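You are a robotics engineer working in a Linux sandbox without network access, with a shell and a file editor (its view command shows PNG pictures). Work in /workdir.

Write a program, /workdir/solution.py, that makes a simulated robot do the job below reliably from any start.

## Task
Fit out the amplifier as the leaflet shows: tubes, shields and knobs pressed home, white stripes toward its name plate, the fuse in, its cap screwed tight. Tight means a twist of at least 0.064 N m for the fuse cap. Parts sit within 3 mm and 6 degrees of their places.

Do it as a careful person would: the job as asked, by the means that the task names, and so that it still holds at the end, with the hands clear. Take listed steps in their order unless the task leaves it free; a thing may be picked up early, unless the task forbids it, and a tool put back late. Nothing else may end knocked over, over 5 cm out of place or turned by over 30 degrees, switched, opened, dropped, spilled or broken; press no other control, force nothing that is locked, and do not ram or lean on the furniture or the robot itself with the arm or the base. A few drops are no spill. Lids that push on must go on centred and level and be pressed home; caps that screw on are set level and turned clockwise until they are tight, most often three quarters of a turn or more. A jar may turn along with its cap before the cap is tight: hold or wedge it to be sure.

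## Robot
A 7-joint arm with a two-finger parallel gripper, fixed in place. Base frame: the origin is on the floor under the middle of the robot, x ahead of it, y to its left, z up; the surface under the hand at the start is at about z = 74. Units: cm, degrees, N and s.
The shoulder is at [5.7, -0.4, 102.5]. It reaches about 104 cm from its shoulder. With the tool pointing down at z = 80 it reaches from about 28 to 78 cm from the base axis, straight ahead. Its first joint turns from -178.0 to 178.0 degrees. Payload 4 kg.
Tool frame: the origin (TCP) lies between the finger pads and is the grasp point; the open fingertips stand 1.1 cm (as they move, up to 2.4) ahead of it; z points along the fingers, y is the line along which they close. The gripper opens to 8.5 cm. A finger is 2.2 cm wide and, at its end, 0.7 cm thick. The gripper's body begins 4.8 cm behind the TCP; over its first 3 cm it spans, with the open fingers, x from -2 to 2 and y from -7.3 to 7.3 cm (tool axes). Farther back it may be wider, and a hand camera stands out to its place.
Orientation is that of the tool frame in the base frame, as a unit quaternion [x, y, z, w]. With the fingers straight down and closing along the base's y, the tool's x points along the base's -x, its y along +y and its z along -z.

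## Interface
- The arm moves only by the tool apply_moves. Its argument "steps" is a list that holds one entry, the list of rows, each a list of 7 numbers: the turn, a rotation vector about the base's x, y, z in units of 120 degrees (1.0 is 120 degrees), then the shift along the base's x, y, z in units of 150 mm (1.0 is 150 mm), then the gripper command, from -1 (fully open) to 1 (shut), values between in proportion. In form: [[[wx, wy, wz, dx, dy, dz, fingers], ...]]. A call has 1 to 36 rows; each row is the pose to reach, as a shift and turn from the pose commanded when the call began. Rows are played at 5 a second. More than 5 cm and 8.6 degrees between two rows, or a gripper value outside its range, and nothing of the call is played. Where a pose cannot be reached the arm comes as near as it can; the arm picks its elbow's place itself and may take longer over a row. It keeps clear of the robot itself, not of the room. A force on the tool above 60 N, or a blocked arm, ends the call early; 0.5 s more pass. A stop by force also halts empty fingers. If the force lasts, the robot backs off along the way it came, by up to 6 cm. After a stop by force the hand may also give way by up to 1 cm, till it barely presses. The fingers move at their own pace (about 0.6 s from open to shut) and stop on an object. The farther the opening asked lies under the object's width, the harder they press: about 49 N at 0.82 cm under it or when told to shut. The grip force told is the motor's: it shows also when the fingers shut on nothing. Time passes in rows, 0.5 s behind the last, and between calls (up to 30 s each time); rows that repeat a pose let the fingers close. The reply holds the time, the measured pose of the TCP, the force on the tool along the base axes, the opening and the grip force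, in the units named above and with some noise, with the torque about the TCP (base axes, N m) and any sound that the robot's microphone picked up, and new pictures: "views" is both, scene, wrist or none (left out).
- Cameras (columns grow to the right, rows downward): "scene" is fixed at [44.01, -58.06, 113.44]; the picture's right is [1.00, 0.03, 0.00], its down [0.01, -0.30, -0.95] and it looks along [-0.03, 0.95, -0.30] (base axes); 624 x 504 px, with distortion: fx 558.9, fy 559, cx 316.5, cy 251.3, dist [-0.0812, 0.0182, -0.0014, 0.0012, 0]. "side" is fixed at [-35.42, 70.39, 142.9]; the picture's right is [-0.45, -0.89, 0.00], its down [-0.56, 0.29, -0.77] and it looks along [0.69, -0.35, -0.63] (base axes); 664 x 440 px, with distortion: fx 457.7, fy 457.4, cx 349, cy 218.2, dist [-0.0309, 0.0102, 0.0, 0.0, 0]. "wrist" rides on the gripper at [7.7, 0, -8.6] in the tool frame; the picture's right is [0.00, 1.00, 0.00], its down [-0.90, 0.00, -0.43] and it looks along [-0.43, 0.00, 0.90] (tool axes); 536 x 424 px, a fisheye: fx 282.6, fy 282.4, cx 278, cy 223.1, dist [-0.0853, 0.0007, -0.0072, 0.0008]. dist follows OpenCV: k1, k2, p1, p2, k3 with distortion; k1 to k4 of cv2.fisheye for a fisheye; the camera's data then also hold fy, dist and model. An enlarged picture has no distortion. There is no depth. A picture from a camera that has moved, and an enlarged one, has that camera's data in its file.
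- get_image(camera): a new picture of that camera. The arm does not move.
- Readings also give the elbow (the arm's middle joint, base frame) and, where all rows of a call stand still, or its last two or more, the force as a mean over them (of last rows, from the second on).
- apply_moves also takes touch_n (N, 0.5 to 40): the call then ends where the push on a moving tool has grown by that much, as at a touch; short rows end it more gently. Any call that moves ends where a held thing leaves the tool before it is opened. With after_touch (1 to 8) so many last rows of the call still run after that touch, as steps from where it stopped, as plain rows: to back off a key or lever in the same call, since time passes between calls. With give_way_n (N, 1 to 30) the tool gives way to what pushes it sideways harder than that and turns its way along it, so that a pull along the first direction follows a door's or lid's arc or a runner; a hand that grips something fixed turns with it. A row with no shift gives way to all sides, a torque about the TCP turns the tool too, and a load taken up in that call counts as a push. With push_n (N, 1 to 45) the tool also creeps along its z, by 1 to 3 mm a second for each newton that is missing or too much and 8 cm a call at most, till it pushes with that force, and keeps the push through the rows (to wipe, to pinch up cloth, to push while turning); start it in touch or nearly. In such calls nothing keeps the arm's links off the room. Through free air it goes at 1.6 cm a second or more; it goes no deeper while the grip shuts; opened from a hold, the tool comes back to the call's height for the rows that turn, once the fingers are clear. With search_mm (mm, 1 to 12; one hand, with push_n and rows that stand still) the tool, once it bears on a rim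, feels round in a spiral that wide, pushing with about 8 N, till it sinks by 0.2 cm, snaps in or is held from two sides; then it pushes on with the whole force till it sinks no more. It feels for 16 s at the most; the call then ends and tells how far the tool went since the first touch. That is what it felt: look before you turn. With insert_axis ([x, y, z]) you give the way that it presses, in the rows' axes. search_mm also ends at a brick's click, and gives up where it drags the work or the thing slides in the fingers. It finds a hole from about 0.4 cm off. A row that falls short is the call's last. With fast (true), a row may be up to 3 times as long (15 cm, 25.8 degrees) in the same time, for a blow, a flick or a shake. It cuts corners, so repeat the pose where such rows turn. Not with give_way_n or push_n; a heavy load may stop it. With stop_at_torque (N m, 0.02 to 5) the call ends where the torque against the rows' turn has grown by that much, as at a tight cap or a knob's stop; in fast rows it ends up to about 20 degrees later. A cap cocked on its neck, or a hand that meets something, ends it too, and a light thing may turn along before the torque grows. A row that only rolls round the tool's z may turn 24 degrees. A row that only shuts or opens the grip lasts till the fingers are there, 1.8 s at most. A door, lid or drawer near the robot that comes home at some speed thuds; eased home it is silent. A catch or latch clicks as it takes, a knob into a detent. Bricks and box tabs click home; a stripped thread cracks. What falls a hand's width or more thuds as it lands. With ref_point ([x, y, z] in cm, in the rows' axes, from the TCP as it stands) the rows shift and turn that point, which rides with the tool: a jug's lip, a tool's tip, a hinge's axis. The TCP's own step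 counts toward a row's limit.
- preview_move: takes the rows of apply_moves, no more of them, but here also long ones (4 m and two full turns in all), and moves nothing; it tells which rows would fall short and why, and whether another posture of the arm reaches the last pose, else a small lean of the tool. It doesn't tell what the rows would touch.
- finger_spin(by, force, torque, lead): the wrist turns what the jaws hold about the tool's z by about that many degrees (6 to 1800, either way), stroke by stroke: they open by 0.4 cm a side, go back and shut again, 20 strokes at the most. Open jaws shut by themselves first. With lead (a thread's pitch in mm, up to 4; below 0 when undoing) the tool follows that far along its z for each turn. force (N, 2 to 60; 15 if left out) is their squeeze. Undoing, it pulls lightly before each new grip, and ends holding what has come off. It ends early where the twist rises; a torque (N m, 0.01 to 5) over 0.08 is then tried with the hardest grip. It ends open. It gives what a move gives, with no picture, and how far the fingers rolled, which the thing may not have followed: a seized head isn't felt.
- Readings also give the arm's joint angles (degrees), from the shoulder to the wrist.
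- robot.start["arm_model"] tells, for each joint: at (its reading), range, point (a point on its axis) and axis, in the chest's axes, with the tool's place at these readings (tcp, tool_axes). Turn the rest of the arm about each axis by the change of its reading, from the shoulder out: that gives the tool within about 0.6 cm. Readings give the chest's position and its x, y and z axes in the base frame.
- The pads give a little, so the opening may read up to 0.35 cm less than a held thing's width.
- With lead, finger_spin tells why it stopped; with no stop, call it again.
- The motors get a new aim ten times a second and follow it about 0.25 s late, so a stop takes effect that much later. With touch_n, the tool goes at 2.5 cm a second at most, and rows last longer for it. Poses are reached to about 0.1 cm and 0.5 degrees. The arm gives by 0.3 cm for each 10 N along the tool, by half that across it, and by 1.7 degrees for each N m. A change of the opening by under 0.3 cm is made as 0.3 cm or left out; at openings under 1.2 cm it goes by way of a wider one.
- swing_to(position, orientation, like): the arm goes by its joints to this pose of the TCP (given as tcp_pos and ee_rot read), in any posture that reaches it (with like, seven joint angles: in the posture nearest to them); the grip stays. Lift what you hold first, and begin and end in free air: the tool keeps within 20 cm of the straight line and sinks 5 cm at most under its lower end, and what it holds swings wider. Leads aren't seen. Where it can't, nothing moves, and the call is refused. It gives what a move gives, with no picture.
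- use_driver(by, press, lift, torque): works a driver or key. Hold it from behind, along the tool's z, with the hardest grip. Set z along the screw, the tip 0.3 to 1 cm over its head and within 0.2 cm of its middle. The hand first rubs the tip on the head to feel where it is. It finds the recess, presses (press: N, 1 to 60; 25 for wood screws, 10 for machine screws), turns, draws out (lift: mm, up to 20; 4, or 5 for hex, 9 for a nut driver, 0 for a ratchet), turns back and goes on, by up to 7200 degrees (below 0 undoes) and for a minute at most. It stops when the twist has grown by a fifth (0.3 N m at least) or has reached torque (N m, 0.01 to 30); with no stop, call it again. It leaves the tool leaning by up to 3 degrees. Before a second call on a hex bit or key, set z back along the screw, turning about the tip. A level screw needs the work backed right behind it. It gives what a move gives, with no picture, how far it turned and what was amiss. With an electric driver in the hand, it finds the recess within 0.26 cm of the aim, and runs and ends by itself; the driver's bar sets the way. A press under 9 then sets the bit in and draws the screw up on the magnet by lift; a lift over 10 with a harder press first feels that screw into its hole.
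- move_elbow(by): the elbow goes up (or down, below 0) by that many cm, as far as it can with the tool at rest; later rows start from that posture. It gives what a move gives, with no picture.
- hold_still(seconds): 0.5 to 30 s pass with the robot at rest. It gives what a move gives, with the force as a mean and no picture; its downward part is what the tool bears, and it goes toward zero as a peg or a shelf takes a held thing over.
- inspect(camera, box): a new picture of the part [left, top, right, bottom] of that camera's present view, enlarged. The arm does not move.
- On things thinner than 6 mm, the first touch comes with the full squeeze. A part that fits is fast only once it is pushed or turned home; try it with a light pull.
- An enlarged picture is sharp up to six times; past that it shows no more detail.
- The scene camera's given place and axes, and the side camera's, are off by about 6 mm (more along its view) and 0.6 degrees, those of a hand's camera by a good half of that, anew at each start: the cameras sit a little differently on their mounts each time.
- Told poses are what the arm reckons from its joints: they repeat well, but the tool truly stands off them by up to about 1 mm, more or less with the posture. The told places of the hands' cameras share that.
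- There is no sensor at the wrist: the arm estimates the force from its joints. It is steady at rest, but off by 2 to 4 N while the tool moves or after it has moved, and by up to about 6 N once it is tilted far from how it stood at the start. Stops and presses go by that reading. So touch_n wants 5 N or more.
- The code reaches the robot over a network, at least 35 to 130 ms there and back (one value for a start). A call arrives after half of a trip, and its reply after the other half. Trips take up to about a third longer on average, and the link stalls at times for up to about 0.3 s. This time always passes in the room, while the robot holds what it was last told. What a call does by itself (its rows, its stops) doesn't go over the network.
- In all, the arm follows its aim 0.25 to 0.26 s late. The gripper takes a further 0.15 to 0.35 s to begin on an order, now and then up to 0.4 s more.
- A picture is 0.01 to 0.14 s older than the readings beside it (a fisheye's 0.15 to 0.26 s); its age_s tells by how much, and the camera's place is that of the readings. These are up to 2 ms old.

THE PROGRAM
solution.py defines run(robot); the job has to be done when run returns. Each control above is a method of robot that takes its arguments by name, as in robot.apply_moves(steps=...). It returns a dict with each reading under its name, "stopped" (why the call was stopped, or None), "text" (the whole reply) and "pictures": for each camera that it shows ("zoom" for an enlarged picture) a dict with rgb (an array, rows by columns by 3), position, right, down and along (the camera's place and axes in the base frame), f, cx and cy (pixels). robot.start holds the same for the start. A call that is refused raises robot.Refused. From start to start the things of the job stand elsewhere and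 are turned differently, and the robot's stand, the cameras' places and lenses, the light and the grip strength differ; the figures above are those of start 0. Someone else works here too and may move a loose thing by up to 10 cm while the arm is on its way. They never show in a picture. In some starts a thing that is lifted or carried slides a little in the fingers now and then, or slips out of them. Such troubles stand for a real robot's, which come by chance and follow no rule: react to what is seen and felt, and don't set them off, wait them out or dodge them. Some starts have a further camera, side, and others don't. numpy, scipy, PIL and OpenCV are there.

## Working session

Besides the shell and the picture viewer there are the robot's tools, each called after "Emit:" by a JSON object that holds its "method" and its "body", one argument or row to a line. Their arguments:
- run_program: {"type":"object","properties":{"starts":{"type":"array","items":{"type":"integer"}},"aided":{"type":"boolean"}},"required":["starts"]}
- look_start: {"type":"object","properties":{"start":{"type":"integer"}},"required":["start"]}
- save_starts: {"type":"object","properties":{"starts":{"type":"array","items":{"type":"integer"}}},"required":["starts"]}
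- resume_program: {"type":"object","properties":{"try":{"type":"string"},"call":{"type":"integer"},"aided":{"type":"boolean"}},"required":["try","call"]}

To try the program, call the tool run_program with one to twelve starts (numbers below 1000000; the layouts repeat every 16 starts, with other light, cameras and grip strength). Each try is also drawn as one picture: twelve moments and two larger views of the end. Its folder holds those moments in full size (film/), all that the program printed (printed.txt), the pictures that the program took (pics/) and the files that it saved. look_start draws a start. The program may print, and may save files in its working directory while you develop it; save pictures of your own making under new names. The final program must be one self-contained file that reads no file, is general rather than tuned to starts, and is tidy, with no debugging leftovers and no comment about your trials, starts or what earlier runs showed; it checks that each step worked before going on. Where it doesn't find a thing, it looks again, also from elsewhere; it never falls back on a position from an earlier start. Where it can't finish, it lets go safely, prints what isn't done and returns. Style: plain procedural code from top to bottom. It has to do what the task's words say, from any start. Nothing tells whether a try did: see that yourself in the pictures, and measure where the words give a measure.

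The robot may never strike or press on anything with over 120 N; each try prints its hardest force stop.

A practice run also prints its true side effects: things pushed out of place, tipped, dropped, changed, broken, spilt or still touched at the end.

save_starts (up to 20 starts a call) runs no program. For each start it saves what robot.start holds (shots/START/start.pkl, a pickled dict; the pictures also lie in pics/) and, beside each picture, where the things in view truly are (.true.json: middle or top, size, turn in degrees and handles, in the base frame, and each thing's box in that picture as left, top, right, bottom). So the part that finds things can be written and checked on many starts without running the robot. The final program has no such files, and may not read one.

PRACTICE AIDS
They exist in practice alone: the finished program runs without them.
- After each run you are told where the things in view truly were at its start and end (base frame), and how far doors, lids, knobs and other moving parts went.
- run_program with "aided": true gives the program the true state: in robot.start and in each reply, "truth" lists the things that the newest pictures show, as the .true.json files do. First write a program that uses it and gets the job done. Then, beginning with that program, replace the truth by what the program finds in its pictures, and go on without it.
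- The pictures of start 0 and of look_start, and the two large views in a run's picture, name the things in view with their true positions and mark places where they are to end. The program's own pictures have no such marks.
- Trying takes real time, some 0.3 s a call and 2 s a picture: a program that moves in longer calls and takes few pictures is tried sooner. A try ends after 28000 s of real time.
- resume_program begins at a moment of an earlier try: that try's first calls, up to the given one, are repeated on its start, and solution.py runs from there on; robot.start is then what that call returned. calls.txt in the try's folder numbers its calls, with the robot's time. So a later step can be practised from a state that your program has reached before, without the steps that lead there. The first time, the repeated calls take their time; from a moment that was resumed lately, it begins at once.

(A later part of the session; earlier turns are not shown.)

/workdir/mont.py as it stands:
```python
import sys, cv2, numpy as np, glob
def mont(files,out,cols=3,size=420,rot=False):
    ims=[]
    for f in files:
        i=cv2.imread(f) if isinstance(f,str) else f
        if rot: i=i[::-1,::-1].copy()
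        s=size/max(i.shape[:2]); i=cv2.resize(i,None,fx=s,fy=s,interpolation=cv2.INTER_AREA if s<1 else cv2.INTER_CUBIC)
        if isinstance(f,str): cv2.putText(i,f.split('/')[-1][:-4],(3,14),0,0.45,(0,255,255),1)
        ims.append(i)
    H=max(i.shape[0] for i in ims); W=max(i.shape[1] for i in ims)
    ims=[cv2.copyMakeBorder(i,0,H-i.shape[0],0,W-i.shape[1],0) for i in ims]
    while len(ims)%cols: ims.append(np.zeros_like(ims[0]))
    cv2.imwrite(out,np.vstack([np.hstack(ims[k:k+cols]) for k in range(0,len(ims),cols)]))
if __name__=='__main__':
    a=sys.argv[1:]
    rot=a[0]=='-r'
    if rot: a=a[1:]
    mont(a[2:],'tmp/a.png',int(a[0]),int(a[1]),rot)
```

```bash
cd /workdir; d=$(ls -d runs/* | tail -1); head -c 5200 $d/printed.txt; python3 mont.py 2 624 $d/pics/*zoom.png; cat $d/pics/*zoom.json | head -c 300
```

```text
/workdir/runs/005_start0 2
t: 2.2
tcp_pos: [43.98, -14.98, 101.95]
ee_rot: [-0.003, 1.0, 0.0, -0.002]
wrist_force: [-0.2, -1.6, 0.4]
ft_torque: [0.21, 0.01, 0.09]
finger_gap: 8.51
grasp_force: 0.0
joint angles: [-67.8, 51.7, -99.2, 91.9, 51.0, 96.3, 150.9]
elbow: [17.11, -30.7, 129.1]
chest position: [0.01, -0.01, 102.5]
chest axes: [[1.0, -0.0001, 0.0], [0.0001, 1.0, 0.0], [0.0, 0.0, 1.0]]
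dict_keys(['stopped', 'text', 't', 'tcp_pos', 'ee_rot', 'wrist_force', 'ft_torque', 'finger_gap', 'grasp_force', 'joint angles', 'elbow', 'chest position', 'chest axes', 'pictures'])
hold 3.3 [43.98, -14.98, 101.99] [-0.003, 1.0, -0.001, -0.002] [-67.8, 51.5, -99.2, 91.8, 51.0, 96.3, 150.9] [-0.8, -2.0, -0.1] 8.51 None
hold 4.3 [43.98, -14.98, 101.99] [-0.003, 1.0, -0.001, -0.002] [-67.8, 51.5, -99.2, 91.8, 51.0, 96.3, 150.9] [-0.7, -2.0, -0.1] 8.51 None
hold 5.3 [43.98, -14.98, 101.99] [-0.003, 1.0, -0.001, -0.002] [-67.8, 51.5, -99.2, 91.8, 51.0, 96.3, 150.9] [-0.7, -2.0, -0.1] 8.51 None
dict_keys(['stopped', 'text', '1.23 times; it has an f, cx and cy of its own', 'pictures'])
sw 9.4 [43.97, -15.05, 102.01] [0.707, 0.708, 0.001, 0.0] [-42.4, 17.5, -27.3, 92.8, 8.2, 71.7, 103.7] [0.7, 0.0, -0.4] 8.51 None
g 10.8 [43.96, -15.04, 101.99] [0.706, 0.708, 0.001, 0.0] [-42.4, 17.5, -27.4, 92.8, 8.2, 71.7, 103.7] [0.7, 0.0, -0.4] 2.97 None
g 12.0 [43.96, -15.04, 101.99] [0.706, 0.708, 0.001, 0.0] [-42.4, 17.5, -27.4, 92.8, 8.2, 71.7, 103.7] [0.7, 0.0, -0.5] 0.0 None
g0.90 13.0 [43.96, -15.04, 101.99] [0.706, 0.708, 0.001, 0.0] [-42.4, 17.5, -27.4, 92.8, 8.2, 71.7, 103.7] [0.7, 0.0, -0.6] 0.39 None
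g0.80 14.0 [43.96, -15.04, 101.99] [0.706, 0.708, 0.001, 0.0] [-42.4, 17.5, -27.4, 92.8, 8.2, 71.7, 103.7] [0.7, 0.0, -0.5] 0.81 None
g0.60 15.1 [43.96, -15.04, 101.99] [0.706, 0.708, 0.001, 0.0] [-42.4, 17.5, -27.4, 92.8, 8.2, 71.7, 103.7] [0.7, 0.0, -0.6] 1.68 None
g0.40 16.3 [43.96, -15.04, 101.99] [0.706, 0.708, 0.001, 0.0] [-42.4, 17.5, -27.4, 92.8, 8.2, 71.7, 103.7] [0.8, 0.0, -0.6] 2.6 None
g0.20 17.4 [43.96, -15.04, 101.99] [0.706, 0.708, 0.001, 0.0] [-42.4, 17.5, -27.4, 92.8, 8.2, 71.7, 103.7] [0.7, -0.1, -0.6] 3.4 None
g0.00 18.4 [43.96, -15.04, 101.99] [0.706, 0.708, 0.001, 0.0] [-42.4, 17.5, -27.4, 92.8, 8.2, 71.7, 103.7] [0.7, -0.1, -0.6] 4.28 None
g-0.50 19.6 [43.96, -15.04, 101.99] [0.706, 0.708, 0.001, 0.0] [-42.4, 17.5, -27.4, 92.8, 8.2, 71.7, 103.7] [0.7, 0.0, -0.5] 6.39 None
g-1.00 20.7 [43.96, -15.04, 101.99] [0.706, 0.708, 0.001, 0.0] [-42.4, 17.5, -27.4, 92.8, 8.2, 71.7, 103.7] [0.7, 0.0, -0.6] 8.49 None
dx0.02 21.5 [44.07, -15.05, 101.99] [0.706, 0.708, 0.001, 0.0] [-42.3, 17.6, -27.4, 92.6, 8.3, 71.8, 103.6] [-0.8, -1.8, -1.9] 8.49 None
   hold 22.5 [44.06, -15.05, 101.99] [0.706, 0.708, 0.001, 0.0] [-42.3, 17.6, -27.4, 92.7, 8.3, 71.8, 103.6] [-0.9, -1.8, -2.0] 8.49 None
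dx0.02 23.3 [44.06, -15.05, 101.99] [0.706, 0.708, 0.001, 0.0] [-42.3, 17.6, -27.3, 92.7, 8.3, 71.8, 103.6] [-0.9, -1.8, -2.0] 8.49 None
   hold 24.3 [44.06, -15.05, 101.99] [0.706, 0.708, 0.001, 0.0] [-42.3, 17.6, -27.3, 92.7, 8.3, 71.8, 103.6] [-0.9, -1.7, -1.9] 8.49 None
dx0.02 25.1 [44.06, -15.05, 101.99] [0.706, 0.708, 0.001, 0.0] [-42.3, 17.6, -27.4, 92.7, 8.3, 71.8, 103.6] [-0.9, -1.8, -1.9] 8.49 None
   hold 26.1 [44.06, -15.05, 101.99] [0.706, 0.708, 0.001, 0.0] [-42.3, 17.6, -27.4, 92.7, 8.3, 71.8, 103.6] [-0.9, -1.7, -1.9] 8.49 None
dx0.05 26.9 [44.06, -15.05, 101.99] [0.706, 0.708, 0.001, 0.0] [-42.3, 17.6, -27.4, 92.7, 8.3, 71.8, 103.6] [-0.9, -1.7, -1.9] 8.49 None
   hold 27.9 [44.06, -15.05, 101.99] [0.706, 0.708, 0.001, 0.0] [-42.3, 17.6, -27.4, 92.7, 8.3, 71.8, 103.6] [-0.9, -1.7, -1.9] 8.49 None
dx0.05 28.7 [44.16, -15.03, 102.01] [0.706, 0.708, 0.001, 0.0] [-42.2, 17.7, -27.3, 92.5, 8.3, 71.8, 103.5] [0.1, -1.8, -1.0] 8.49 None
   hold 29.8 [44.15, -15.03, 102.01] [0.706, 0.708, 0.001, 0.0] [-42.2, 17.7, -27.3, 92.5, 8.3, 71.8, 103.5] [0.1, -1.8, -1.0] 8.49 None
dx-0.05 30.5 [44.15, -15.03, 102.01] [0.706, 0.708, 0.001, 0.0] [-42.2, 17.7, -27.3, 92.5, 8.3, 71.8, 103.5] [0.1, -1.8, -1.0] 8.49 None
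   hold 31.6 [44.15, -15.03, 102.01] [0.706, 0.708, 0.001, 0.0] [-42.2, 17.7, -27.3, 92.5, 8.3, 71.8, 103.5] [0.0, -1.9, -1.0] 8.49 None
dx-0.05 32.3 [44.04, -15.06, 102.0] [0.707, 0.708, 0.001, 0.0] [-42.3, 17.6, -27.3, 92.7, 8.3, 71.7, 103.6] [-0.4, -0.9, 0.8] 8.49 None
   hold 33.4 [44.05, -15.05, 102.0] [0.706, 0.708, 0.001, 0.0] [-42.3, 17.6, -27.3, 92.7, 8.3, 71.8, 103.6] [-0.4, -0.8, 0.8] 8.49 None
dx-0.05 34.1 [44.05, -15.05, 102.0] [0.706, 0.708, 0.001, 0.0] [-42.3, 17.6, -27.3, 92.7, 8.3, 71.8, 103.6] [-0.4, -0.8, 0.8] 8.49 None
   hold 35.2 [44.05, -15.05, 102.0] [0.706, 0.708, 0.001, 0.0] [-42.3, 17.6, -27.3, 92.7, 8.3, 71.8, 103.6] [-0.4, -0.8, 0.8] 8.49 None
dx0.10 36.0 [44.05, -15.05, 102.0] [0.706, 0.708, 0.001, 0.0] [-42.3, 17.6, -27.3, 92.7, 8.3, 71.8, 103.6] [-0.4, -0.8, 0.8] 8.49 None
   hold 37.0 [44.05, -15.05, 102.0] [0.706, 0.708, 0.001, 0.0] [-42.3, 17.6, -27.3, 92.7, 8.3, 71.8, 103.6] [-0.4, -0.8, 0.8] 8.49 None
dx-0.10 37.8 [44.05, -15.05, 102.0] [0.706, 0.708, 0.001, 0.0] [-42.3, 17.6, -27.3, 92.7, 8.3, 71.8, 103.6] [-0.4, -0.8, 0.8] 8.49 None
   hold 38.8 [44.05, -15.05, 102.0] [0.706, 0.708, 0.001{"position": [44.01, -58.06, 113.44], "right": [0.9996, 0.0276, 0.0], "down": [0.0084, -0.3026, -0.9531], "along": [-0.0263, 0.9527, -0.3027], "f": 685.4, "cx": 282.1, "cy": 316.5, "age_s": 0.109}{"position": [44.01, -58.06, 113.44], "right": [0.9996, 0.0276, 0.0], "down": [0.0084, -0.3026, -0.9531]
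```

View /workdir/tmp/a.png

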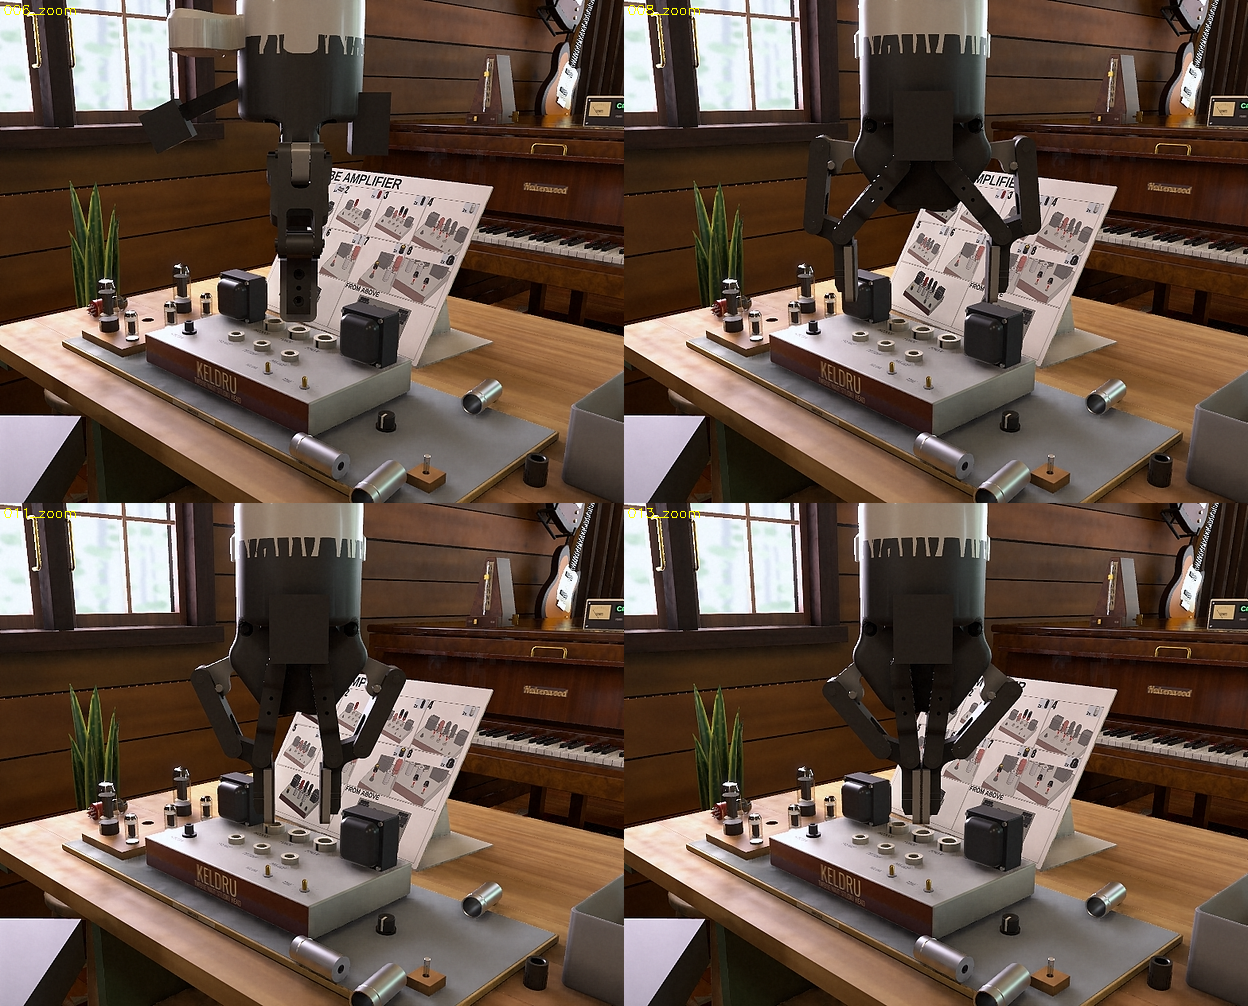

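```bash
cd /workdir; cat > tmp/hand.py <<'E'
import cv2, json, numpy as np
from scipy.spatial.transform import Rotation as Rot
def down(yaw): return Rot.from_euler('z',yaw,degrees=True)*Rot.from_quat([0,1,0,0])
out=[]
for n,yaw,ax in (('006',0,0),('011',-90,1)):
    f=f'runs/005_start0/pics/{n}_zoom'; im=cv2.imread(f+'.png'); c=json.load(open(f+'.json'))
    s=32
    a,z=np.meshgrid(np.arange(-12*s,12*s)/s,np.arange(-20*s,4*s)/s)
    P=np.zeros(a.shape+(3,)); P[...,ax]=a; P[...,2]=z
    W=down(yaw).apply(P.reshape(-1,3))+[44,-15,102]-np.array(c['position'])
    d=W@np.array([c['right'],c['down'],c['along']]).T
    u=(c['f']*d[:,0]/d[:,2]+c['cx']).reshape(a.shape).astype('f4'); v=(c['f']*d[:,1]/d[:,2]+c['cy']).reshape(a.shape).astype('f4')
    o=cv2.remap(im,u,v,cv2.INTER_CUBIC); o=(255*(o/255.)**0.55).astype('u1')
    for k in range(-12,13,2):
        cv2.line(o,((k+12)*s,0),((k+12)*s,24*s),(0,255,0) if k==0 else (0,200,255),1); cv2.putText(o,str(k),((k+12)*s+2,12),0,.45,(0,0,255))
    for k in range(-20,5,2):
        cv2.line(o,(0,(k+20)*s),(24*s,(k+20)*s),(0,255,0) if k==0 else (0,200,255),1); cv2.putText(o,str(k),(2,(k+20)*s-2),0,.45,(0,0,255))
    out.append(o)
cv2.imwrite('tmp/a.png',np.hstack(out))
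E
python3 tmp/hand.py
```

```text
(no output)
```

View /workdir/tmp/a.png

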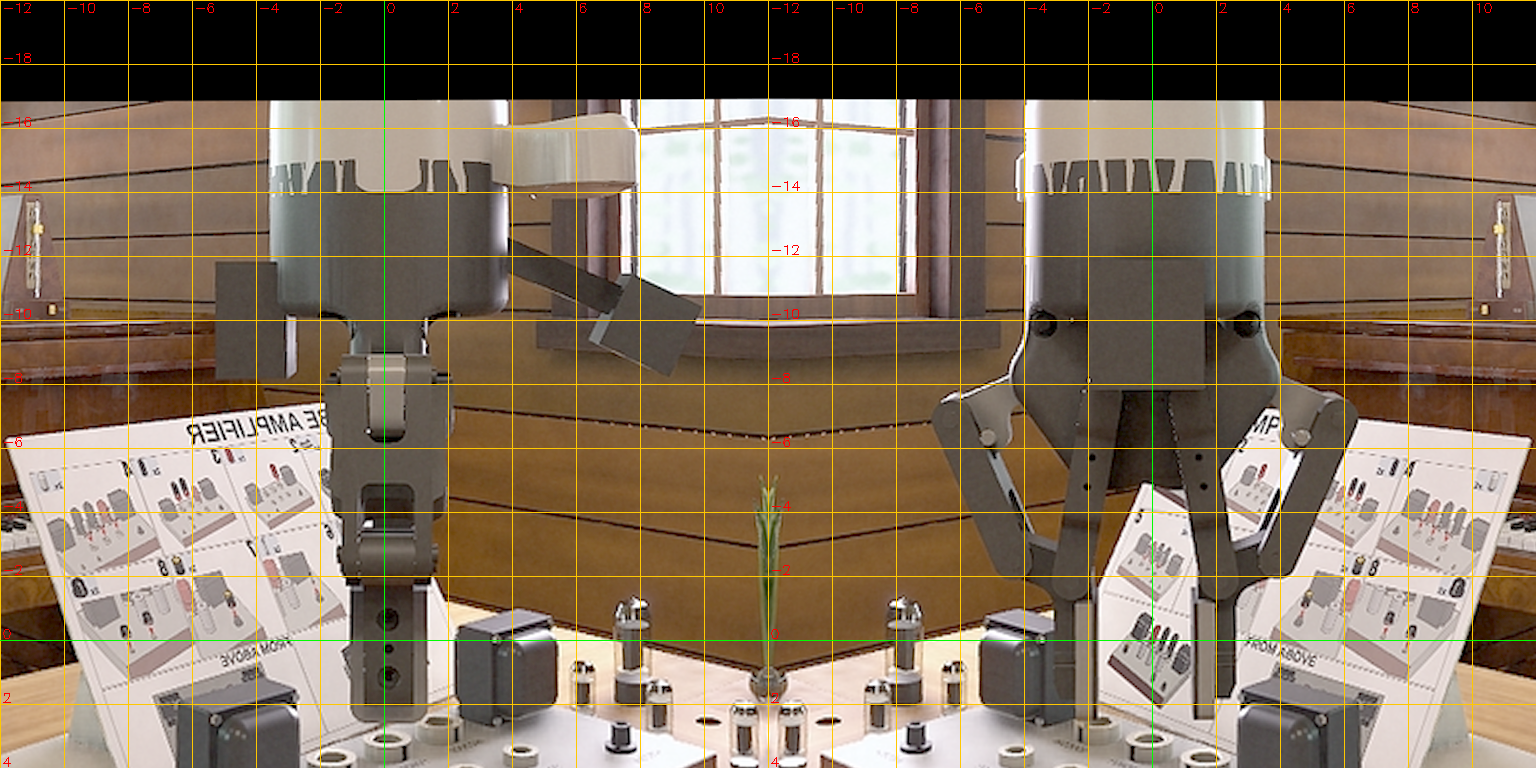

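```bash
cd /workdir; cat > tmp/mount.py <<'E'
import pickle, numpy as np, json
from scipy.spatial.transform import Rotation as Rot
np.set_printoptions(precision=3,suppress=True,linewidth=200)
for i in range(16):
    d=pickle.load(open(f'shots/{i}/start.pkl','rb')); w=d['pictures']['wrist']
    R=Rot.from_quat(d['ee_rot']).as_matrix(); 
    C=np.array([w['right'],w['down'],w['along']]).T
    M=R.T@C
    print(i,R.T@(w['position']-d['tcp_pos']), M[:,2], M[:,0], w['f'],w['cx'],w['cy'],w['rgb'].shape,w['model'],w['dist'], list(d['pictures']))
    for c in ['scene','side','wrist']:
        for t in json.load(open(f'shots/{i}/pics/000_{c}.true.json'))['things']:
            if t['name'] in ('shirt basket','amplifier leaflet'): print('     ',t)
E
python3 tmp/mount.py; python3 mont.py 4 400 shots/{1,2,3,4,5,7,8,9,10,11,13,15}/pics/000_wrist.png
```

```text
0 [ 7.64 -0.06 -8.63] [-0.431  0.001  0.902] [-0.     1.    -0.002] 282.6 278.0 223.1 (424, 536, 3) fisheye [-0.085  0.001 -0.007  0.001] ['scene', 'wrist', 'side']
1 [ 7.773 -0.024 -8.606] [-0.431  0.001  0.902] [ 0.     1.    -0.001] 282.6 278.0 223.1 (424, 536, 3) fisheye [-0.085  0.001 -0.007  0.001] ['scene', 'wrist', 'side']
2 [ 7.63   0.045 -8.64 ] [-0.43  -0.001  0.903] [-0.001  1.     0.001] 282.6 278.0 223.1 (424, 536, 3) fisheye [-0.085  0.001 -0.007  0.001] ['scene', 'wrist', 'side']
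3 [ 7.683  0.113 -8.635] [-0.431 -0.001  0.902] [-0.001  1.     0.001] 282.6 278.0 223.1 (424, 536, 3) fisheye [-0.085  0.001 -0.007  0.001] ['scene', 'wrist', 'side']
4 [ 7.68   0.105 -8.63 ] [-0.43  -0.     0.903] [0.001 1.    0.001] 282.6 278.0 223.1 (424, 536, 3) fisheye [-0.085  0.001 -0.007  0.001] ['scene', 'wrist', 'side']
5 [ 7.6    0.065 -8.64 ] [-0.428  0.     0.904] [-0.002  1.    -0.002] 282.6 278.0 223.1 (424, 536, 3) fisheye [-0.085  0.001 -0.007  0.001] ['scene', 'wrist', 'side']
6 [ 7.78  -0.006 -8.6  ] [-0.431  0.     0.903] [-0.001  1.    -0.001] 282.6 278.0 223.1 (424, 536, 3) fisheye [-0.085  0.001 -0.007  0.001] ['scene', 'wrist', 'side']
      {'name': 'amplifier leaflet', 'centre': [72.6, 2.2, 87.3], 'size': [42.0, 19.3, 26.5], 'yaw': -84.0, 'tilt': 0, 'foot_top_z': [74.0, 100.5], 'box': [322, 136, 546, 321]}
      {'name': 'amplifier leaflet', 'centre': [72.6, 2.2, 87.3], 'size': [42.0, 19.3, 26.5], 'yaw': -84.0, 'tilt': 0, 'foot_top_z': [74.0, 100.5], 'box': [120, 65, 284, 271]}
      {'name': 'amplifier leaflet', 'centre': [72.6, 2.2, 87.3], 'size': [42.0, 19.3, 26.5], 'yaw': -84.0, 'tilt': 0, 'foot_top_z': [74.0, 100.5], 'box': [146, 236, 454, 415]}
7 [ 7.77  0.01 -8.64] [-0.429 -0.001  0.903] [0.    1.    0.002] 282.6 278.0 223.1 (424, 536, 3) fisheye [-0.085  0.001 -0.007  0.001] ['scene', 'wrist', 'side']
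8 [ 7.69   0.105 -8.66 ] [-0.43  -0.001  0.903] [-0.001  1.     0.   ] 282.6 278.0 223.1 (424, 536, 3) fisheye [-0.085  0.001 -0.007  0.001] ['scene', 'wrist', 'side']
9 [ 7.617 -0.025 -8.615] [-0.432  0.002  0.902] [ 0.001  1.    -0.001] 282.6 278.0 223.1 (424, 536, 3) fisheye [-0.085  0.001 -0.007  0.001] ['scene', 'wrist', 'side']
10 [ 7.74   0.025 -8.62 ] [-0.432  0.001  0.902] [ 0.001  1.    -0.001] 282.6 278.0 223.1 (424, 536, 3) fisheye [-0.085  0.001 -0.007  0.001] ['scene', 'wrist', 'side']
      {'name': 'amplifier leaflet', 'centre': [62.6, 61.2, 87.3], 'size': [42.0, 19.3, 26.5], 'yaw': -39.0, 'tilt': 0, 'foot_top_z': [74.0, 100.5], 'box': [25, 141, 235, 346]}
      {'name': 'amplifier leaflet', 'centre': [62.6, 61.2, 87.3], 'size': [42.0, 19.3, 26.5], 'yaw': -39.0, 'tilt': 0, 'foot_top_z': [74.0, 100.5], 'box': [66, -8, 275, 249]}
      {'name': 'amplifier leaflet', 'centre': [62.6, 61.2, 87.3], 'size': [42.0, 19.3, 26.5], 'yaw': -39.0, 'tilt': 0, 'foot_top_z': [74.0, 100.5], 'box': [341, 100, 554, 443]}
11 [ 7.76  0.08 -8.63] [-0.429  0.001  0.903] [ 0.001  1.    -0.001] 282.6 278.0 223.1 (424, 536, 3) fisheye [-0.085  0.001 -0.007  0.001] ['scene', 'wrist', 'side']
      {'name': 'shirt basket', 'centre': [66.5, -48.8, 78.5], 'size': [31.0, 25.0, 9.0], 'yaw': 0.0, 'tilt': 0, 'foot_top_z': [74.0, 83.0], 'box': [526, 278, 641, 468]}
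      {'name': 'shirt basket', 'centre': [66.5, -48.8, 78.5], 'size': [31.0, 25.0, 9.0], 'yaw': 0.0, 'tilt': 0, 'foot_top_z': [74.0, 83.0], 'box': [439, 235, 594, 369]}
      {'name': 'shirt basket', 'centre': [66.5, -48.8, 78.5], 'size': [31.0, 25.0, 9.0], 'yaw': 0.0, 'tilt': 0, 'foot_top_z': [74.0, 83.0], 'box': [93, 197, 261, 367]}
12 [ 7.66   0.055 -8.66 ] [-0.432  0.     0.902] [0.001 1.    0.   ] 282.6 278.0 223.1 (424, 536, 3) fisheye [-0.085  0.001 -0.007  0.001] ['scene', 'wrist', 'side']
      {'name': 'shirt basket', 'centre': [66.5, -43.8, 78.5], 'size': [31.0, 25.0, 9.0], 'yaw': 0.0, 'tilt': 0, 'foot_top_z': [74.0, 83.0], 'box': [527, 287, 640, 456]}
      {'name': 'shirt basket', 'centre': [66.5, -43.8, 78.5], 'size': [31.0, 25.0, 9.0], 'yaw': 0.0, 'tilt': 0, 'foot_top_z': [74.0, 83.0], 'box': [284, 60, 407, 138]}
      {'name': 'shirt basket', 'centre': [66.5, -43.8, 78.5], 'size': [31.0, 25.0, 9.0], 'yaw': 0.0, 'tilt': 0, 'foot_top_z': [74.0, 83.0], 'box': [78, 179, 256, 366]}
13 [ 7.563  0.02  -8.575] [-0.43  -0.     0.903] [-0.002  1.    -0.   ] 282.6 278.0 223.1 (424, 536, 3) fisheye [-0.085  0.001 -0.007  0.001] ['scene', 'wrist', 'side']
14 [ 7.753  0.04  -8.656] [-0.43   0.     0.903] [-0.002  1.    -0.001] 282.6 278.0 223.1 (424, 536, 3) fisheye [-0.085  0.001 -0.007  0.001] ['scene', 'wrist', 'side']
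15 [ 7.62 -0.05 -8.63] [-0.431  0.001  0.902] [-0.     1.    -0.001] 282.6 278.0 223.1 (424, 536, 3) fisheye [-0.085  0.001 -0.007  0.001] ['scene', 'wrist', 'side']
```

View /workdir/tmp/a.png

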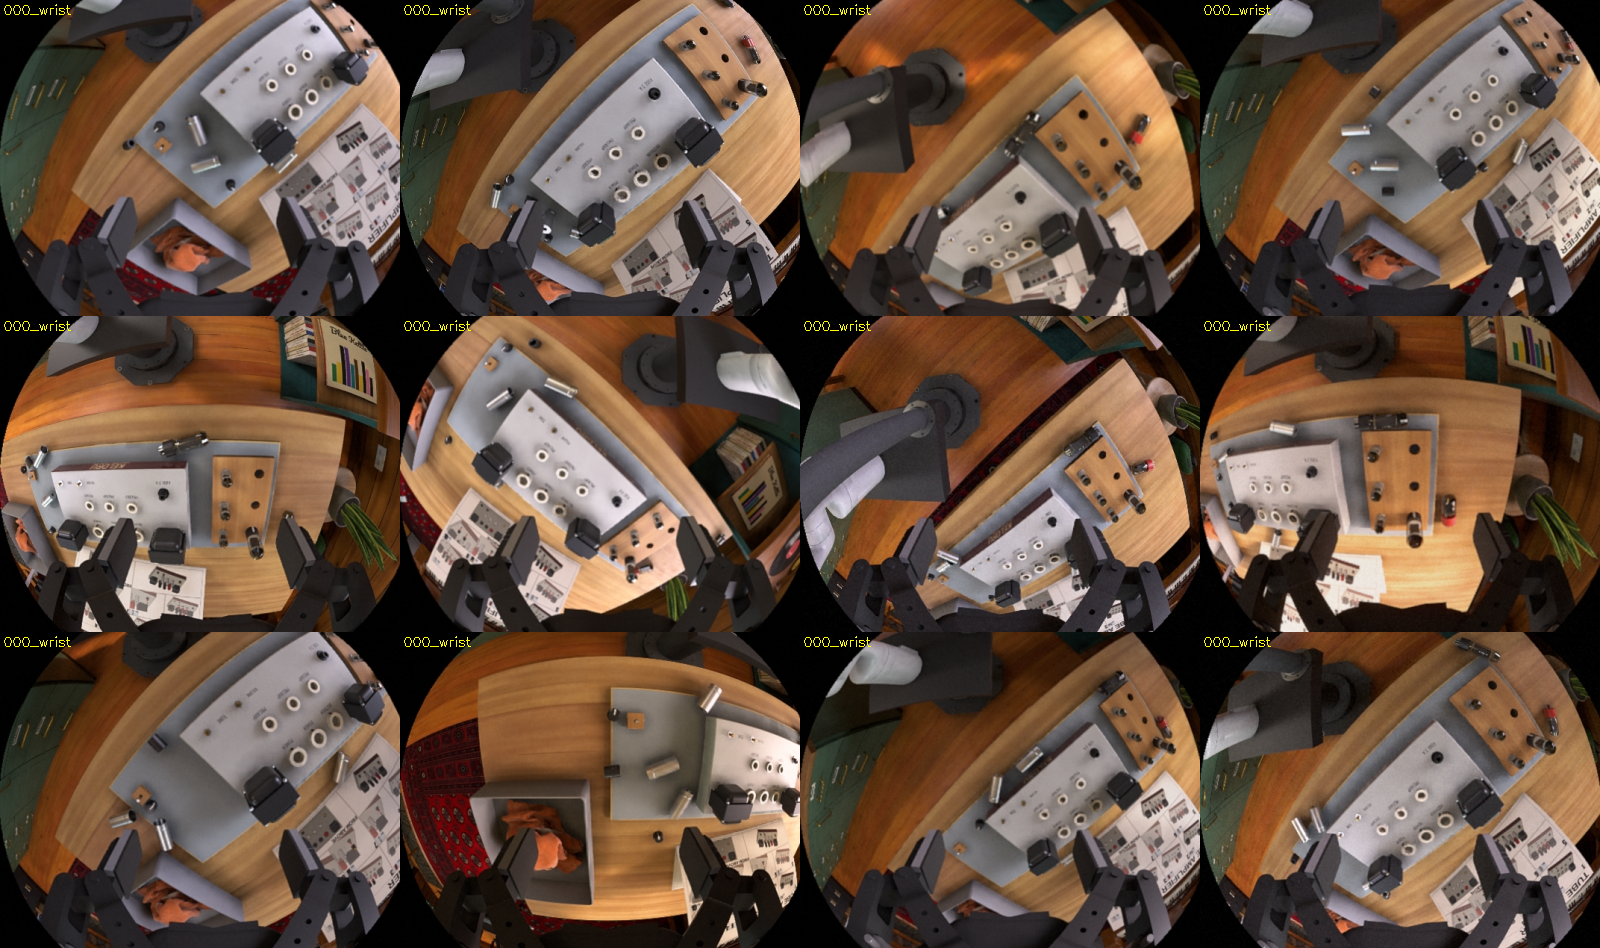

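```bash
cd /workdir; mkdir -p src
cat > src/10_geometry.py <<'E'
# ---------------------------------------------------------------- geometry

EX, EY, EZ = np.eye(3)


def unit(v):
    v = np.asarray(v, float)
    return v / np.maximum(np.linalg.norm(v, axis=-1, keepdims=True), 1e-12)


def pose(rotation=np.eye(3), position=(0, 0, 0)):
    """One 4 x 4 pose, or a stack of them."""
    rotation, position = np.asarray(rotation, float), np.asarray(position, float)
    result = np.zeros(np.broadcast_shapes(rotation.shape[:-2], position.shape[:-1]) + (4, 4))
    result[..., :3, :3], result[..., :3, 3], result[..., 3, 3] = rotation, position, 1
    return result


def shift(vector):
    return pose(position=vector)


def turn(axis, degrees=1.0):
    """The pose that turns about an axis through the origin."""
    vector = np.asarray(axis, float) * np.radians(degrees)[..., None]
    return pose(Rotation.from_rotvec(vector.reshape(-1, 3)).as_matrix().reshape(vector.shape + (3,)))


def inverse(frame):
    rotation = np.swapaxes(frame[..., :3, :3], -1, -2)
    return pose(rotation, -(rotation @ frame[..., :3, 3:])[..., 0])


def place(frame, points):
    """Points of a frame (or of each frame of a stack) in its parent's axes."""
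    points = np.asarray(points, float)
    if points.ndim == 1:
        return frame[..., :3, :3] @ points + frame[..., :3, 3]
    return points @ np.swapaxes(frame[..., :3, :3], -1, -2) + frame[..., None, :3, 3]


def twist(step):
    """The pose for a small step: three shifts in cm, then three turns in degrees."""
    return shift(step[:3]) @ turn(step[3:])


def turn_between(first, second):
    """The rotation vector in degrees that takes the first orientation to the second."""
    change = second[..., :3, :3] @ np.swapaxes(first[..., :3, :3], -1, -2)
    return Rotation.from_matrix(change.reshape(-1, 3, 3)).as_rotvec(degrees=True).reshape(change.shape[:-1])


def angle(first, second):
    return np.degrees(np.arccos(np.clip(np.sum(unit(first) * unit(second), axis=-1), -1, 1)))


def bearing(vector):
    return np.degrees(np.arctan2(vector[..., 1], vector[..., 0]))


def wrapped(degrees):
    return (degrees + 180) % 360 - 180


def ring(degrees):
    """Level unit vectors with these bearings."""
    radians = np.radians(degrees)
    return np.stack([np.cos(radians), np.sin(radians), np.zeros_like(radians)], axis=-1)


def grid(*ranges):
    """All combinations of the given values, one to a row."""
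    return np.stack(np.meshgrid(*ranges, indexing="ij"), axis=-1).reshape(-1, len(ranges)).astype(float)


def distance(first, second):
    return np.linalg.norm(first[..., :3, 3] - second[..., :3, 3], axis=-1)


def between(first, second, step=3.0, step_degrees=6.0):
    """Poses along the straight way from the first pose (left out) to the second."""
    rotation = turn_between(first, second)
    count = int(np.ceil(max(distance(first, second) / step, np.linalg.norm(rotation) / step_degrees, 1)))
    share = np.arange(1, count + 1)[:, None] / count
    return pose((turn(rotation * share) @ first)[:, :3, :3], first[:3, 3] + share * (second - first)[:3, 3])


E
cat > src/20_kinematics.py <<'E'
# ---------------------------------------------------------------- the arm's joints

JOINT_MARGIN = np.array([10, 10, 10, 12, 12, 7, 14])
FINGERS_DOWN = turn(EY, 180)


def arm_chain(job, joints):
    """For a stack of joint angles: the tool's poses, and each joint's point and axis."""
    model = job.arm
    frame = np.tile(job.chest, (len(joints), 1, 1))
    points, axes = [], []
    for index, (point, axis) in enumerate(zip(model["point"], unit(model["axis"]))):
        points.append(place(frame, point))
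        axes.append(frame[:, :3, :3] @ axis)
        frame = frame @ shift(point) @ turn(axis, joints[:, index] - model["at"][index]) @ shift(-point)
    return frame @ pose(model["tool_axes"].T, model["tcp"]), np.stack(points, 1), np.stack(axes, 1)


def solve_joints(job, targets, joints):
    """Joint angles near the given ones for each target pose, and whether they reach it well inside their ranges."""
    joints = np.array(np.broadcast_to(joints, (len(targets), 7)), float)
    ease = np.array([1, 1, 0.25, 1, 1, 1, 1])
    for _ in range(16):
        tools, points, axes = arm_chain(job, joints)
        error = np.hstack([(targets - tools)[:, :3, 3] / 30, np.radians(turn_between(tools, targets))])
        jacobian = np.concatenate([np.cross(axes, tools[:, None, :3, 3] - points) / 30, axes], axis=2) * ease[:, None]
        normal = np.swapaxes(jacobian, 1, 2) @ jacobian + 0.002 * np.eye(6)
        step = np.degrees(jacobian @ np.linalg.solve(normal, error[..., None]))[..., 0] * ease
        joints = wrapped(joints + step * np.minimum(1, 35 / (np.abs(step).max(axis=1, keepdims=True) + 1e-9)))
    low, high = job.arm["range"].T
    inside = np.all((joints > low + JOINT_MARGIN) & (joints < high - JOINT_MARGIN), axis=1)
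    return joints, inside & (np.abs(error).max(axis=1) < 0.004)


def postures(job, targets):
    """Elbow-up joint angles for each target pose, and a cost that is infinite out of reach."""
    wrists = place(targets, [0, 0, -31]) - place(job.chest, job.arm["point"][1])
    joints = np.tile([0.0, 35, 0, 80, 0, 65, 0], (len(targets), 1))
    joints[:, 0] = bearing(wrists)
    tools = arm_chain(job, joints)[0]
    joints[:, 6] = -np.sum(turn_between(tools, targets) * tools[:, :3, 2], axis=1)
    joints, reached = solve_joints(job, targets, joints)
    strain = (np.maximum(np.abs(joints[:, 6]) - 130, 0) / 30 + np.maximum(30 - joints[:, 3], 0) / 15
              + np.maximum(25 - joints[:, 5], 0) / 12 + np.maximum(joints[:, 5] - 100, 0) / 10
              + np.maximum(np.abs(joints[:, 4]) - 70, 0) / 40)
    return joints, np.where(reached & (joints[:, 5] > 8), strain, np.inf)


E
cat > tmp/collect.py <<'E'
import cv2, pickle, time
import numpy as np
from types import SimpleNamespace
from scipy.spatial.transform import Rotation
#LIB
MOUNT=pose(np.array([[0,1,0],[-0.9026,0,-0.4305],[-0.4305,0,0.9026]]).T,[7.7,0,-8.6])
def run(robot):
    s=robot.start
    job=SimpleNamespace(arm={k:np.array(v,float) for k,v in s['arm_model'].items()},chest=pose(np.array(s['chest axes']).T,s['chest position']))
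    AMP=shift([40.7,32.2,0])@turn(EZ,-45)
    log=[]
    S={'T':pose(Rotation.from_quat(s['ee_rot']).as_matrix(),s['tcp_pos'])}
    def line(T):
        P=between(S['T'],T,4,8); A=S['T']
        rows=[[*(turn_between(A,p)/120),*((p-A)[:3,3]/15),-1] for p in list(P)+[T]]
        r=robot.apply_moves(steps=[rows],views='none'); S['T']=T; return r
    def look(tag,pb,az,el,dist,half,more=()):
        p=place(AMP,pb)
        T=turn(EZ,az-45+180)@turn(EY,el-64.5)@FINGERS_DOWN
        T=shift(p-place(T@MOUNT,[0,0,dist]))@T
        q,c=postures(job,T[None])
        if not np.isfinite(c[0]): print(tag,'unreachable',q.round()); return
        up=lambda A: shift([0,0,max(0,97-A[2,3])])@A
        line(up(S['T']))
        U=up(T); qu,_=solve_joints(job,U[None],q)
        r=robot.swing_to(position=list(U[:3,3]),orientation=list(Rotation.from_matrix(U[:3,:3]).as_quat()),like=list(qu[0])); S['T']=U
        r=line(T)
        h=282*half/dist
        t0=time.time()
        z=robot.inspect(camera='wrist',box=[round(278-h),round(223-h),round(278+h),round(223+h)])['pictures']['zoom']
        C=pose(np.array([z['right'],z['down'],z['along']]).T,z['position'])
        M=inverse(pose(Rotation.from_quat(r['ee_rot']).as_matrix(),r['tcp_pos']))@C
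        print(tag,q[0].round(),np.round(r['joint angles']),M[:3,3].round(2),(np.array(r['tcp_pos'])-T[:3,3]).round(2),round(time.time()-t0,1))
        log.append(dict(tag=tag,pic=z,tcp=r['tcp_pos'],rot=r['ee_rot'],q=r['joint angles']))
    for az,el in ((-90,65),(-90,45),(-90,90),(-150,60),(-30,60),(180,75),(0,75),(90,70)):
        look('rings',[0,2,81],az,el,26,9.5)
    for az,el in ((-90,80),(-40,55),(-140,55)): look('chassis',[0,0,80],az,el,36,21)
    for tag,pb,d,half,views in (
        ('big',[0,5.5,81],22,2.6,((-90,50),(-90,88),(-30,65))),
        ('small',[0,-1.5,81],20,2.2,((-90,45),(-90,88),(-30,65))),
        ('holder',[-12,-5.5,81],19,2.2,((-90,35),(-90,88),(-30,60))),
        ('shaft',[6.5,-7,81],19,2.0,((-90,35),(-90,88),(-30,60))),
        ('shaft2',[12.5,-7,81],19,2.0,((-90,35),(-90,88))),
        ('hole',[-31.5,0,76.6],24,2.6,((-90,85),(-140,65))),
        ('rack',[-28,0,78],36,15,((-90,80),(-140,55),(-50,60))),
        ('rect',[-46.9,1.1,75.6],21,5,((-90,90),(-90,55),(-20,60),(-160,60))),
        ('power',[-31.5,-7.5,81],26,6,((-90,35),(-150,45))),
        ('tube',[-24.5,-7.5,79],25,3.6,((-90,35),(-30,45))),
        ('fuse',[31.5,-7.5,77],19,2.8,((-90,88),(0,40),(90,55))),
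        ('cap',[38.5,2.8,75.5],21,2.4,((-90,88),(-90,45),(180,55))),
        ('knob',[20.9,-0.6,76.1],22,2.4,((-90,88),(-70,45),(0,50))),
        ('shield',[29.9,-13.5,76.6],19,4.2,((-90,88),(-90,45),(0,50),(90,55)))):
        for az,el in views: look(tag,pb,az,el,d,half)
    pickle.dump(log,open('log.pkl','wb'))
E
python3 - <<'E'
s=open('/workdir/tmp/collect.py').read().replace('#LIB',open('/workdir/src/10_geometry.py').read()+open('/workdir/src/20_kinematics.py').read())
open('/workdir/solution.py','w').write(s)
E
python3 - <<'E'
import sys; sys.path.insert(0,'/workdir')
from solution import *
s=pickle.load(open('/workdir/shots/0/start.pkl','rb'))
job=SimpleNamespace(arm={k:np.array(v,float) for k,v in s['arm_model'].items()},chest=pose(np.array(s['chest axes']).T,s['chest position']))
print(arm_chain(job,np.array([[55.2, 65.5, -25.5, 1.2, 25.3, 113.3, 34.3],[5.9, 37.7, -65.3, 84.2, 47.5, 58.2, 147.6]]))[0].round(2))
g=grid(np.arange(-180,180,30),[-45,0,45])
T=shift([45,20,80])@turn(EZ,g[:,0])@turn(EY,g[:,1])@FINGERS_DOWN
t=time.time(); q,c=postures(job,T); print(time.time()-t)
for a,b,d in zip(g,q,c): print(a,b.round(),round(d,1))
E
```

```text
[[[ -0.     1.     0.    43.99]
  [  1.     0.     0.    55.14]
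  [  0.     0.    -1.   102.  ]
  [  0.     0.     0.     1.  ]]

 [[ -0.64  -0.71   0.3   49.2 ]
  [ -0.64   0.71   0.3   40.7 ]
  [ -0.42   0.    -0.91 102.95]
  [  0.     0.     0.     1.  ]]]
0.008635282516479492
[-180.  -45.] [ 18.  66.  -0.  59. -13.  98. -15.] 0.0
[-180.    0.] [ 27.  37.  -0. 107.   0.  36. -27.] 0.0
[-180.   45.] [ 58.  43.  11. 142. 140.  43. 168.] inf
[-150.  -45.] [ 28.  68.   0.  54.   1. 103.   2.] 0.3
[-150.    0.] [ 27.  37.  -0. 107.   0.  36.   3.] 0.0
[-150.   45.] [ 18.  45.  -8. 149.   0. -59.   8.] inf
[-120.  -45.] [38. 65.  1. 62. 15. 96. 18.] 0.0
[-120.    0.] [ 27.  37.  -0. 107.   0.  36.  33.] 0.0
[-120.   45.] [  -5.   44.   -9.  138. -127.   40. -173.] inf
[-90. -45.] [48. 58.  1. 79. 28. 80. 29.] 0.0
[-90.   0.] [ 27.  37.  -0. 107.   0.  36.  63.] 0.0
[-90.  45.] [ -6.  46.  -5. 118. -69.  45. 156.] 0.9
[-60. -45.] [ 56.  51.   3. 100.  45.  61.  32.] 0.0
[-60.   0.] [ 27.  37.  -0. 107.   0.  36.  93.] 0.0
[-60.  45.] [ -1.  52.  -3.  96. -41.  64. 148.] 0.6
[-30. -45.] [ 61.  45.   5. 122.  78.  42.  20.] 0.2
[-30.   0.] [ 27.  37.  -0. 107.   0.  36. 123.] 0.0
[-30.  45.] [  8.  59.  -2.  75. -25.  84. 153.] 0.8
[  0. -45.] [ 56.  43.   9. 142. 138.  44. -10.] inf
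[0. 0.] [ 27.  37.  -0. 107.   0.  36. 153.] 0.8
[ 0. 45.] [ 18.  66.  -1.  59. -12.  98. 165.] inf
[ 30. -45.] [  13.   46.  -14.  149.   -3.  -59. -166.] inf
[30.  0.] [  27.   37.   -0.  107.    0.   36. -177.] inf
[30. 45.] [  28.   68.    1.   54.    1.  103. -178.] inf
[ 60. -45.] [  -4.   43.   -8.  138. -126.   41.    6.] inf
[60.  0.] [  27.   37.   -0.  107.    0.   36. -147.] 0.6
[60. 45.] [  38.   65.    1.   62.   15.   96. -162.] inf
[ 90. -45.] [ -6.  46.  -5. 118. -69.  45. -24.] 0.0
[90.  0.] [  27.   37.   -0.  107.    0.   36. -117.] 0.0
[90. 45.] [  48.   58.    2.   79.   28.   80. -151.] 0.7
[120. -45.] [ -0.  52.  -2.  96. -41.  64. -32.] 0.0
[120.   0.] [ 27.  37.  -0. 107.   0.  36. -87.] 0.0
[120.  45.] [  56.   51.    3.  100.   45.   60. -148.] 0.6
[150. -45.] [  8.  59.  -1.  75. -26.  84. -27.] 0.0
[150.   0.] [ 27.  37.  -0. 107.   0.  36. -57.] 0.0
[150.  45.] [  61.   45.    6.  122.   78.   42. -160.] 1.2
```

```bash
cd /workdir; python3 - <<'E'
s=open('/workdir/tmp/collect.py').read()
s=s.replace("""        T=turn(EZ,az-45+180)@turn(EY,el-64.5)@FINGERS_DOWN
        T=shift(p-place(T@MOUNT,[0,0,dist]))@T
        q,c=postures(job,T[None])
""","""        for da in (0,10,-10,20,-20,30,-30):
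            T=turn(EZ,az+da-45+180)@turn(EY,el-64.5)@FINGERS_DOWN
            T=shift(p-place(T@MOUNT,[0,0,dist]))@T
            q,c=postures(job,T[None])
            if np.isfinite(c[0]): break
        print(T[2,3].round(1),end=' ')
""")
s=s.replace("[0,5.5,81],22,2.6,((-90,50)","[0,5.5,81],25,2.6,((-90,50)")
open('/workdir/tmp/collect.py','w').write(s)
s=s.replace('#LIB',open('/workdir/src/10_geometry.py').read()+open('/workdir/src/20_kinematics.py').read())
open('/workdir/solution.py','w').write(s)
E
```

```text
(no output)
```

Emit:
{"method": "run_program", "body": {
  "starts": [0]
}}

```text
start 0: the program crashed; ended at 335 s after 134 calls; force stops 0; side effects: none; picture: runs/006_start0/film.png
truly, at the start (base frame, cm): glass fuse middle [57.6, 4.6, 76.8], turned -45.0 degrees; rectifier tube middle [8.3, 66.1, 75.6], turned 136.0 degrees; black power tube middle [13.1, 49.1, 80.6], turned -45.0 degrees; black power tube middle [23.7, 59.8, 80.6], turned -45.0 degrees; small glass tube middle [18.0, 44.2, 78.7], turned -45.0 degrees; tube shield middle [46.6, 7.6, 76.6], turned -136.0 degrees; small glass tube middle [23.3, 49.5, 78.7], turned -45.0 degrees; tube shield middle [52.3, 1.5, 76.6], turned -40.0 degrees; small glass tube middle [28.6, 54.8, 78.7], turned -45.0 degrees; tube shield middle [68.3, 23.4, 76.6], turned 139.0 degrees; control knob middle [55.1, 17.0, 76.1], turned -36.0 degrees; control knob middle [70.4, 28.3, 74.9], turned 139.0 degrees; fuse cap middle [69.9, 6.9, 75.5], turned -49.0 degrees; amplifier chassis middle [40.7, 32.2, 81.2], turned -45.0 degrees; amplifier board middle [40.7, 32.2, 75.3], turned -45.0 degrees
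truly, at the end (base frame, cm): glass fuse middle [57.6, 4.6, 76.8], turned -45.0 degrees; rectifier tube middle [8.3, 66.1, 75.6], turned 136.0 degrees; black power tube middle [13.1, 49.1, 80.6], turned -45.0 degrees; black power tube middle [23.7, 59.8, 80.6], turned -45.0 degrees; small glass tube middle [18.0, 44.2, 78.7], turned -45.0 degrees; tube shield middle [46.6, 7.6, 76.6], turned -136.0 degrees; small glass tube middle [23.3, 49.5, 78.7], turned -45.0 degrees; tube shield middle [52.3, 1.5, 76.6], turned -40.0 degrees; small glass tube middle [28.6, 54.8, 78.7], turned -45.0 degrees; tube shield middle [68.3, 23.4, 76.6], turned 139.0 degrees; control knob middle [55.1, 17.0, 76.1], turned -36.0 degrees; control knob middle [70.4, 28.3, 74.9], turned 139.0 degrees; fuse cap middle [69.9, 6.9, 75.5], turned -49.0 degrees
 -7. 131. -56.  31. -62.] [ 7.68 -0.09 -8.64] [-0.08 -0.07 -0.04] 0.8
89.0 shaft [  42.   42.    1.   80.    9.   80. -160.] [  43.   42.    2.   80.    8.   80. -159.] [ 7.68 -0.08 -8.63] [-0.06 -0.04 -0.05] 0.6
89.5 shaft [  28.   23.   -0.  108.   -6.   48. -100.] [ 28.  23.   0. 108.  -6.  48. -99.] [ 7.73 -0.03 -8.63] [0.03 0.01 0.02] 0.6
88.2 shaft2 [ -2.  20.  -4. 130. -58.  30. -65.] [ -4.  20.  -6. 129. -57.  29. -66.] [ 7.67 -0.11 -8.65] [-0.03 -0.08 -0.08] 0.9
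89.0 shaft2 [  33.   44.    1.   75.    8.   83. -161.] [  35.   44.    4.   76.    7.   83. -159.] [ 7.69 -0.1  -8.66] [ 0.02 -0.02 -0.  ] 0.6
89.8 hole [ 71.  59.  -0.  40.  -9.  99. 154.] [ 70.  60.  -4.  40.  -6.  99. 152.] [ 7.69 -0.05 -8.63] [ 0.03  0.   -0.09] 0.6
89.7 hole [79. 41. -0. 75. -1. 64. 96.] [79. 41. -1. 76. -0. 64. 95.] [ 7.62 -0.07 -8.64] [-0.04 -0.01 -0.02] 0.6
103.1 rack [ 71.  44.  -0.  47.  -7. 104. 153.] [ 69.  44.  -4.  47.  -5. 104. 152.] [ 7.66 -0.06 -8.65] [ 0.02 -0.02 -0.03] 0.7
100.3 rack [92. 33.  0. 70.  9. 78. 81.] [91. 33. -1. 70. 10. 79. 81.] [ 7.61 -0.04 -8.65] [ 0.04 -0.02  0.  ] 0.7
101.2 rack [  68.   19.   -0.   91.   -2.   67. -152.] [  69.   18.    1.   91.   -2.   67. -152.] [ 7.75 -0.08 -8.62] [-0.03 -0.01  0.01] 0.7
85.5 rect unreachable [[ 75.  81.  -1.   0. -23. 110. 114.]]
85.6 rect [ 93.  50.   0.  66.   8.  58. 128.] [ 93.  50.  -0.  66.   8.  59. 128.] [ 7.65 -0.04 -8.64] [ 0.01  0.01 -0.06] 0.7
85.8 rect [  86.   52.   -0.   60.   -2.   64. -150.] [  87.   52.    2.   61.   -4.   64. -149.] [ 7.78 -0.07 -8.65] [-0.07  0.05 -0.04] 0.7
85.8 rect [92. 62.  0. 38.  4. 82. 63.] [91. 62. -1. 38.  5. 82. 62.] [ 7.59 -0.01 -8.61] [-0.03 -0.06  0.  ] 0.7
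92.2 Traceback (most recent call last):
  File "<frozen runpy>", line 203, in _run_module_as_main
  File "<frozen runpy>", line 88, in _run_code
  File "solution.py", line 191, in run
    for az,el in views: look(tag,pb,az,el,d,half)
                        ~~~~^^^^^^^^^^^^^^^^^^^^^
  File "solution.py", line 164, in look
    r=robot.swing_to(position=list(U[:3,3]),orientation=list(Rotation.from_matrix(U[:3,:3]).as_quat()),like=list(qu[0])); S['T']=U
           ~~~~~~~~~~~~^^
Refused: it found no way there; nothing moved
```

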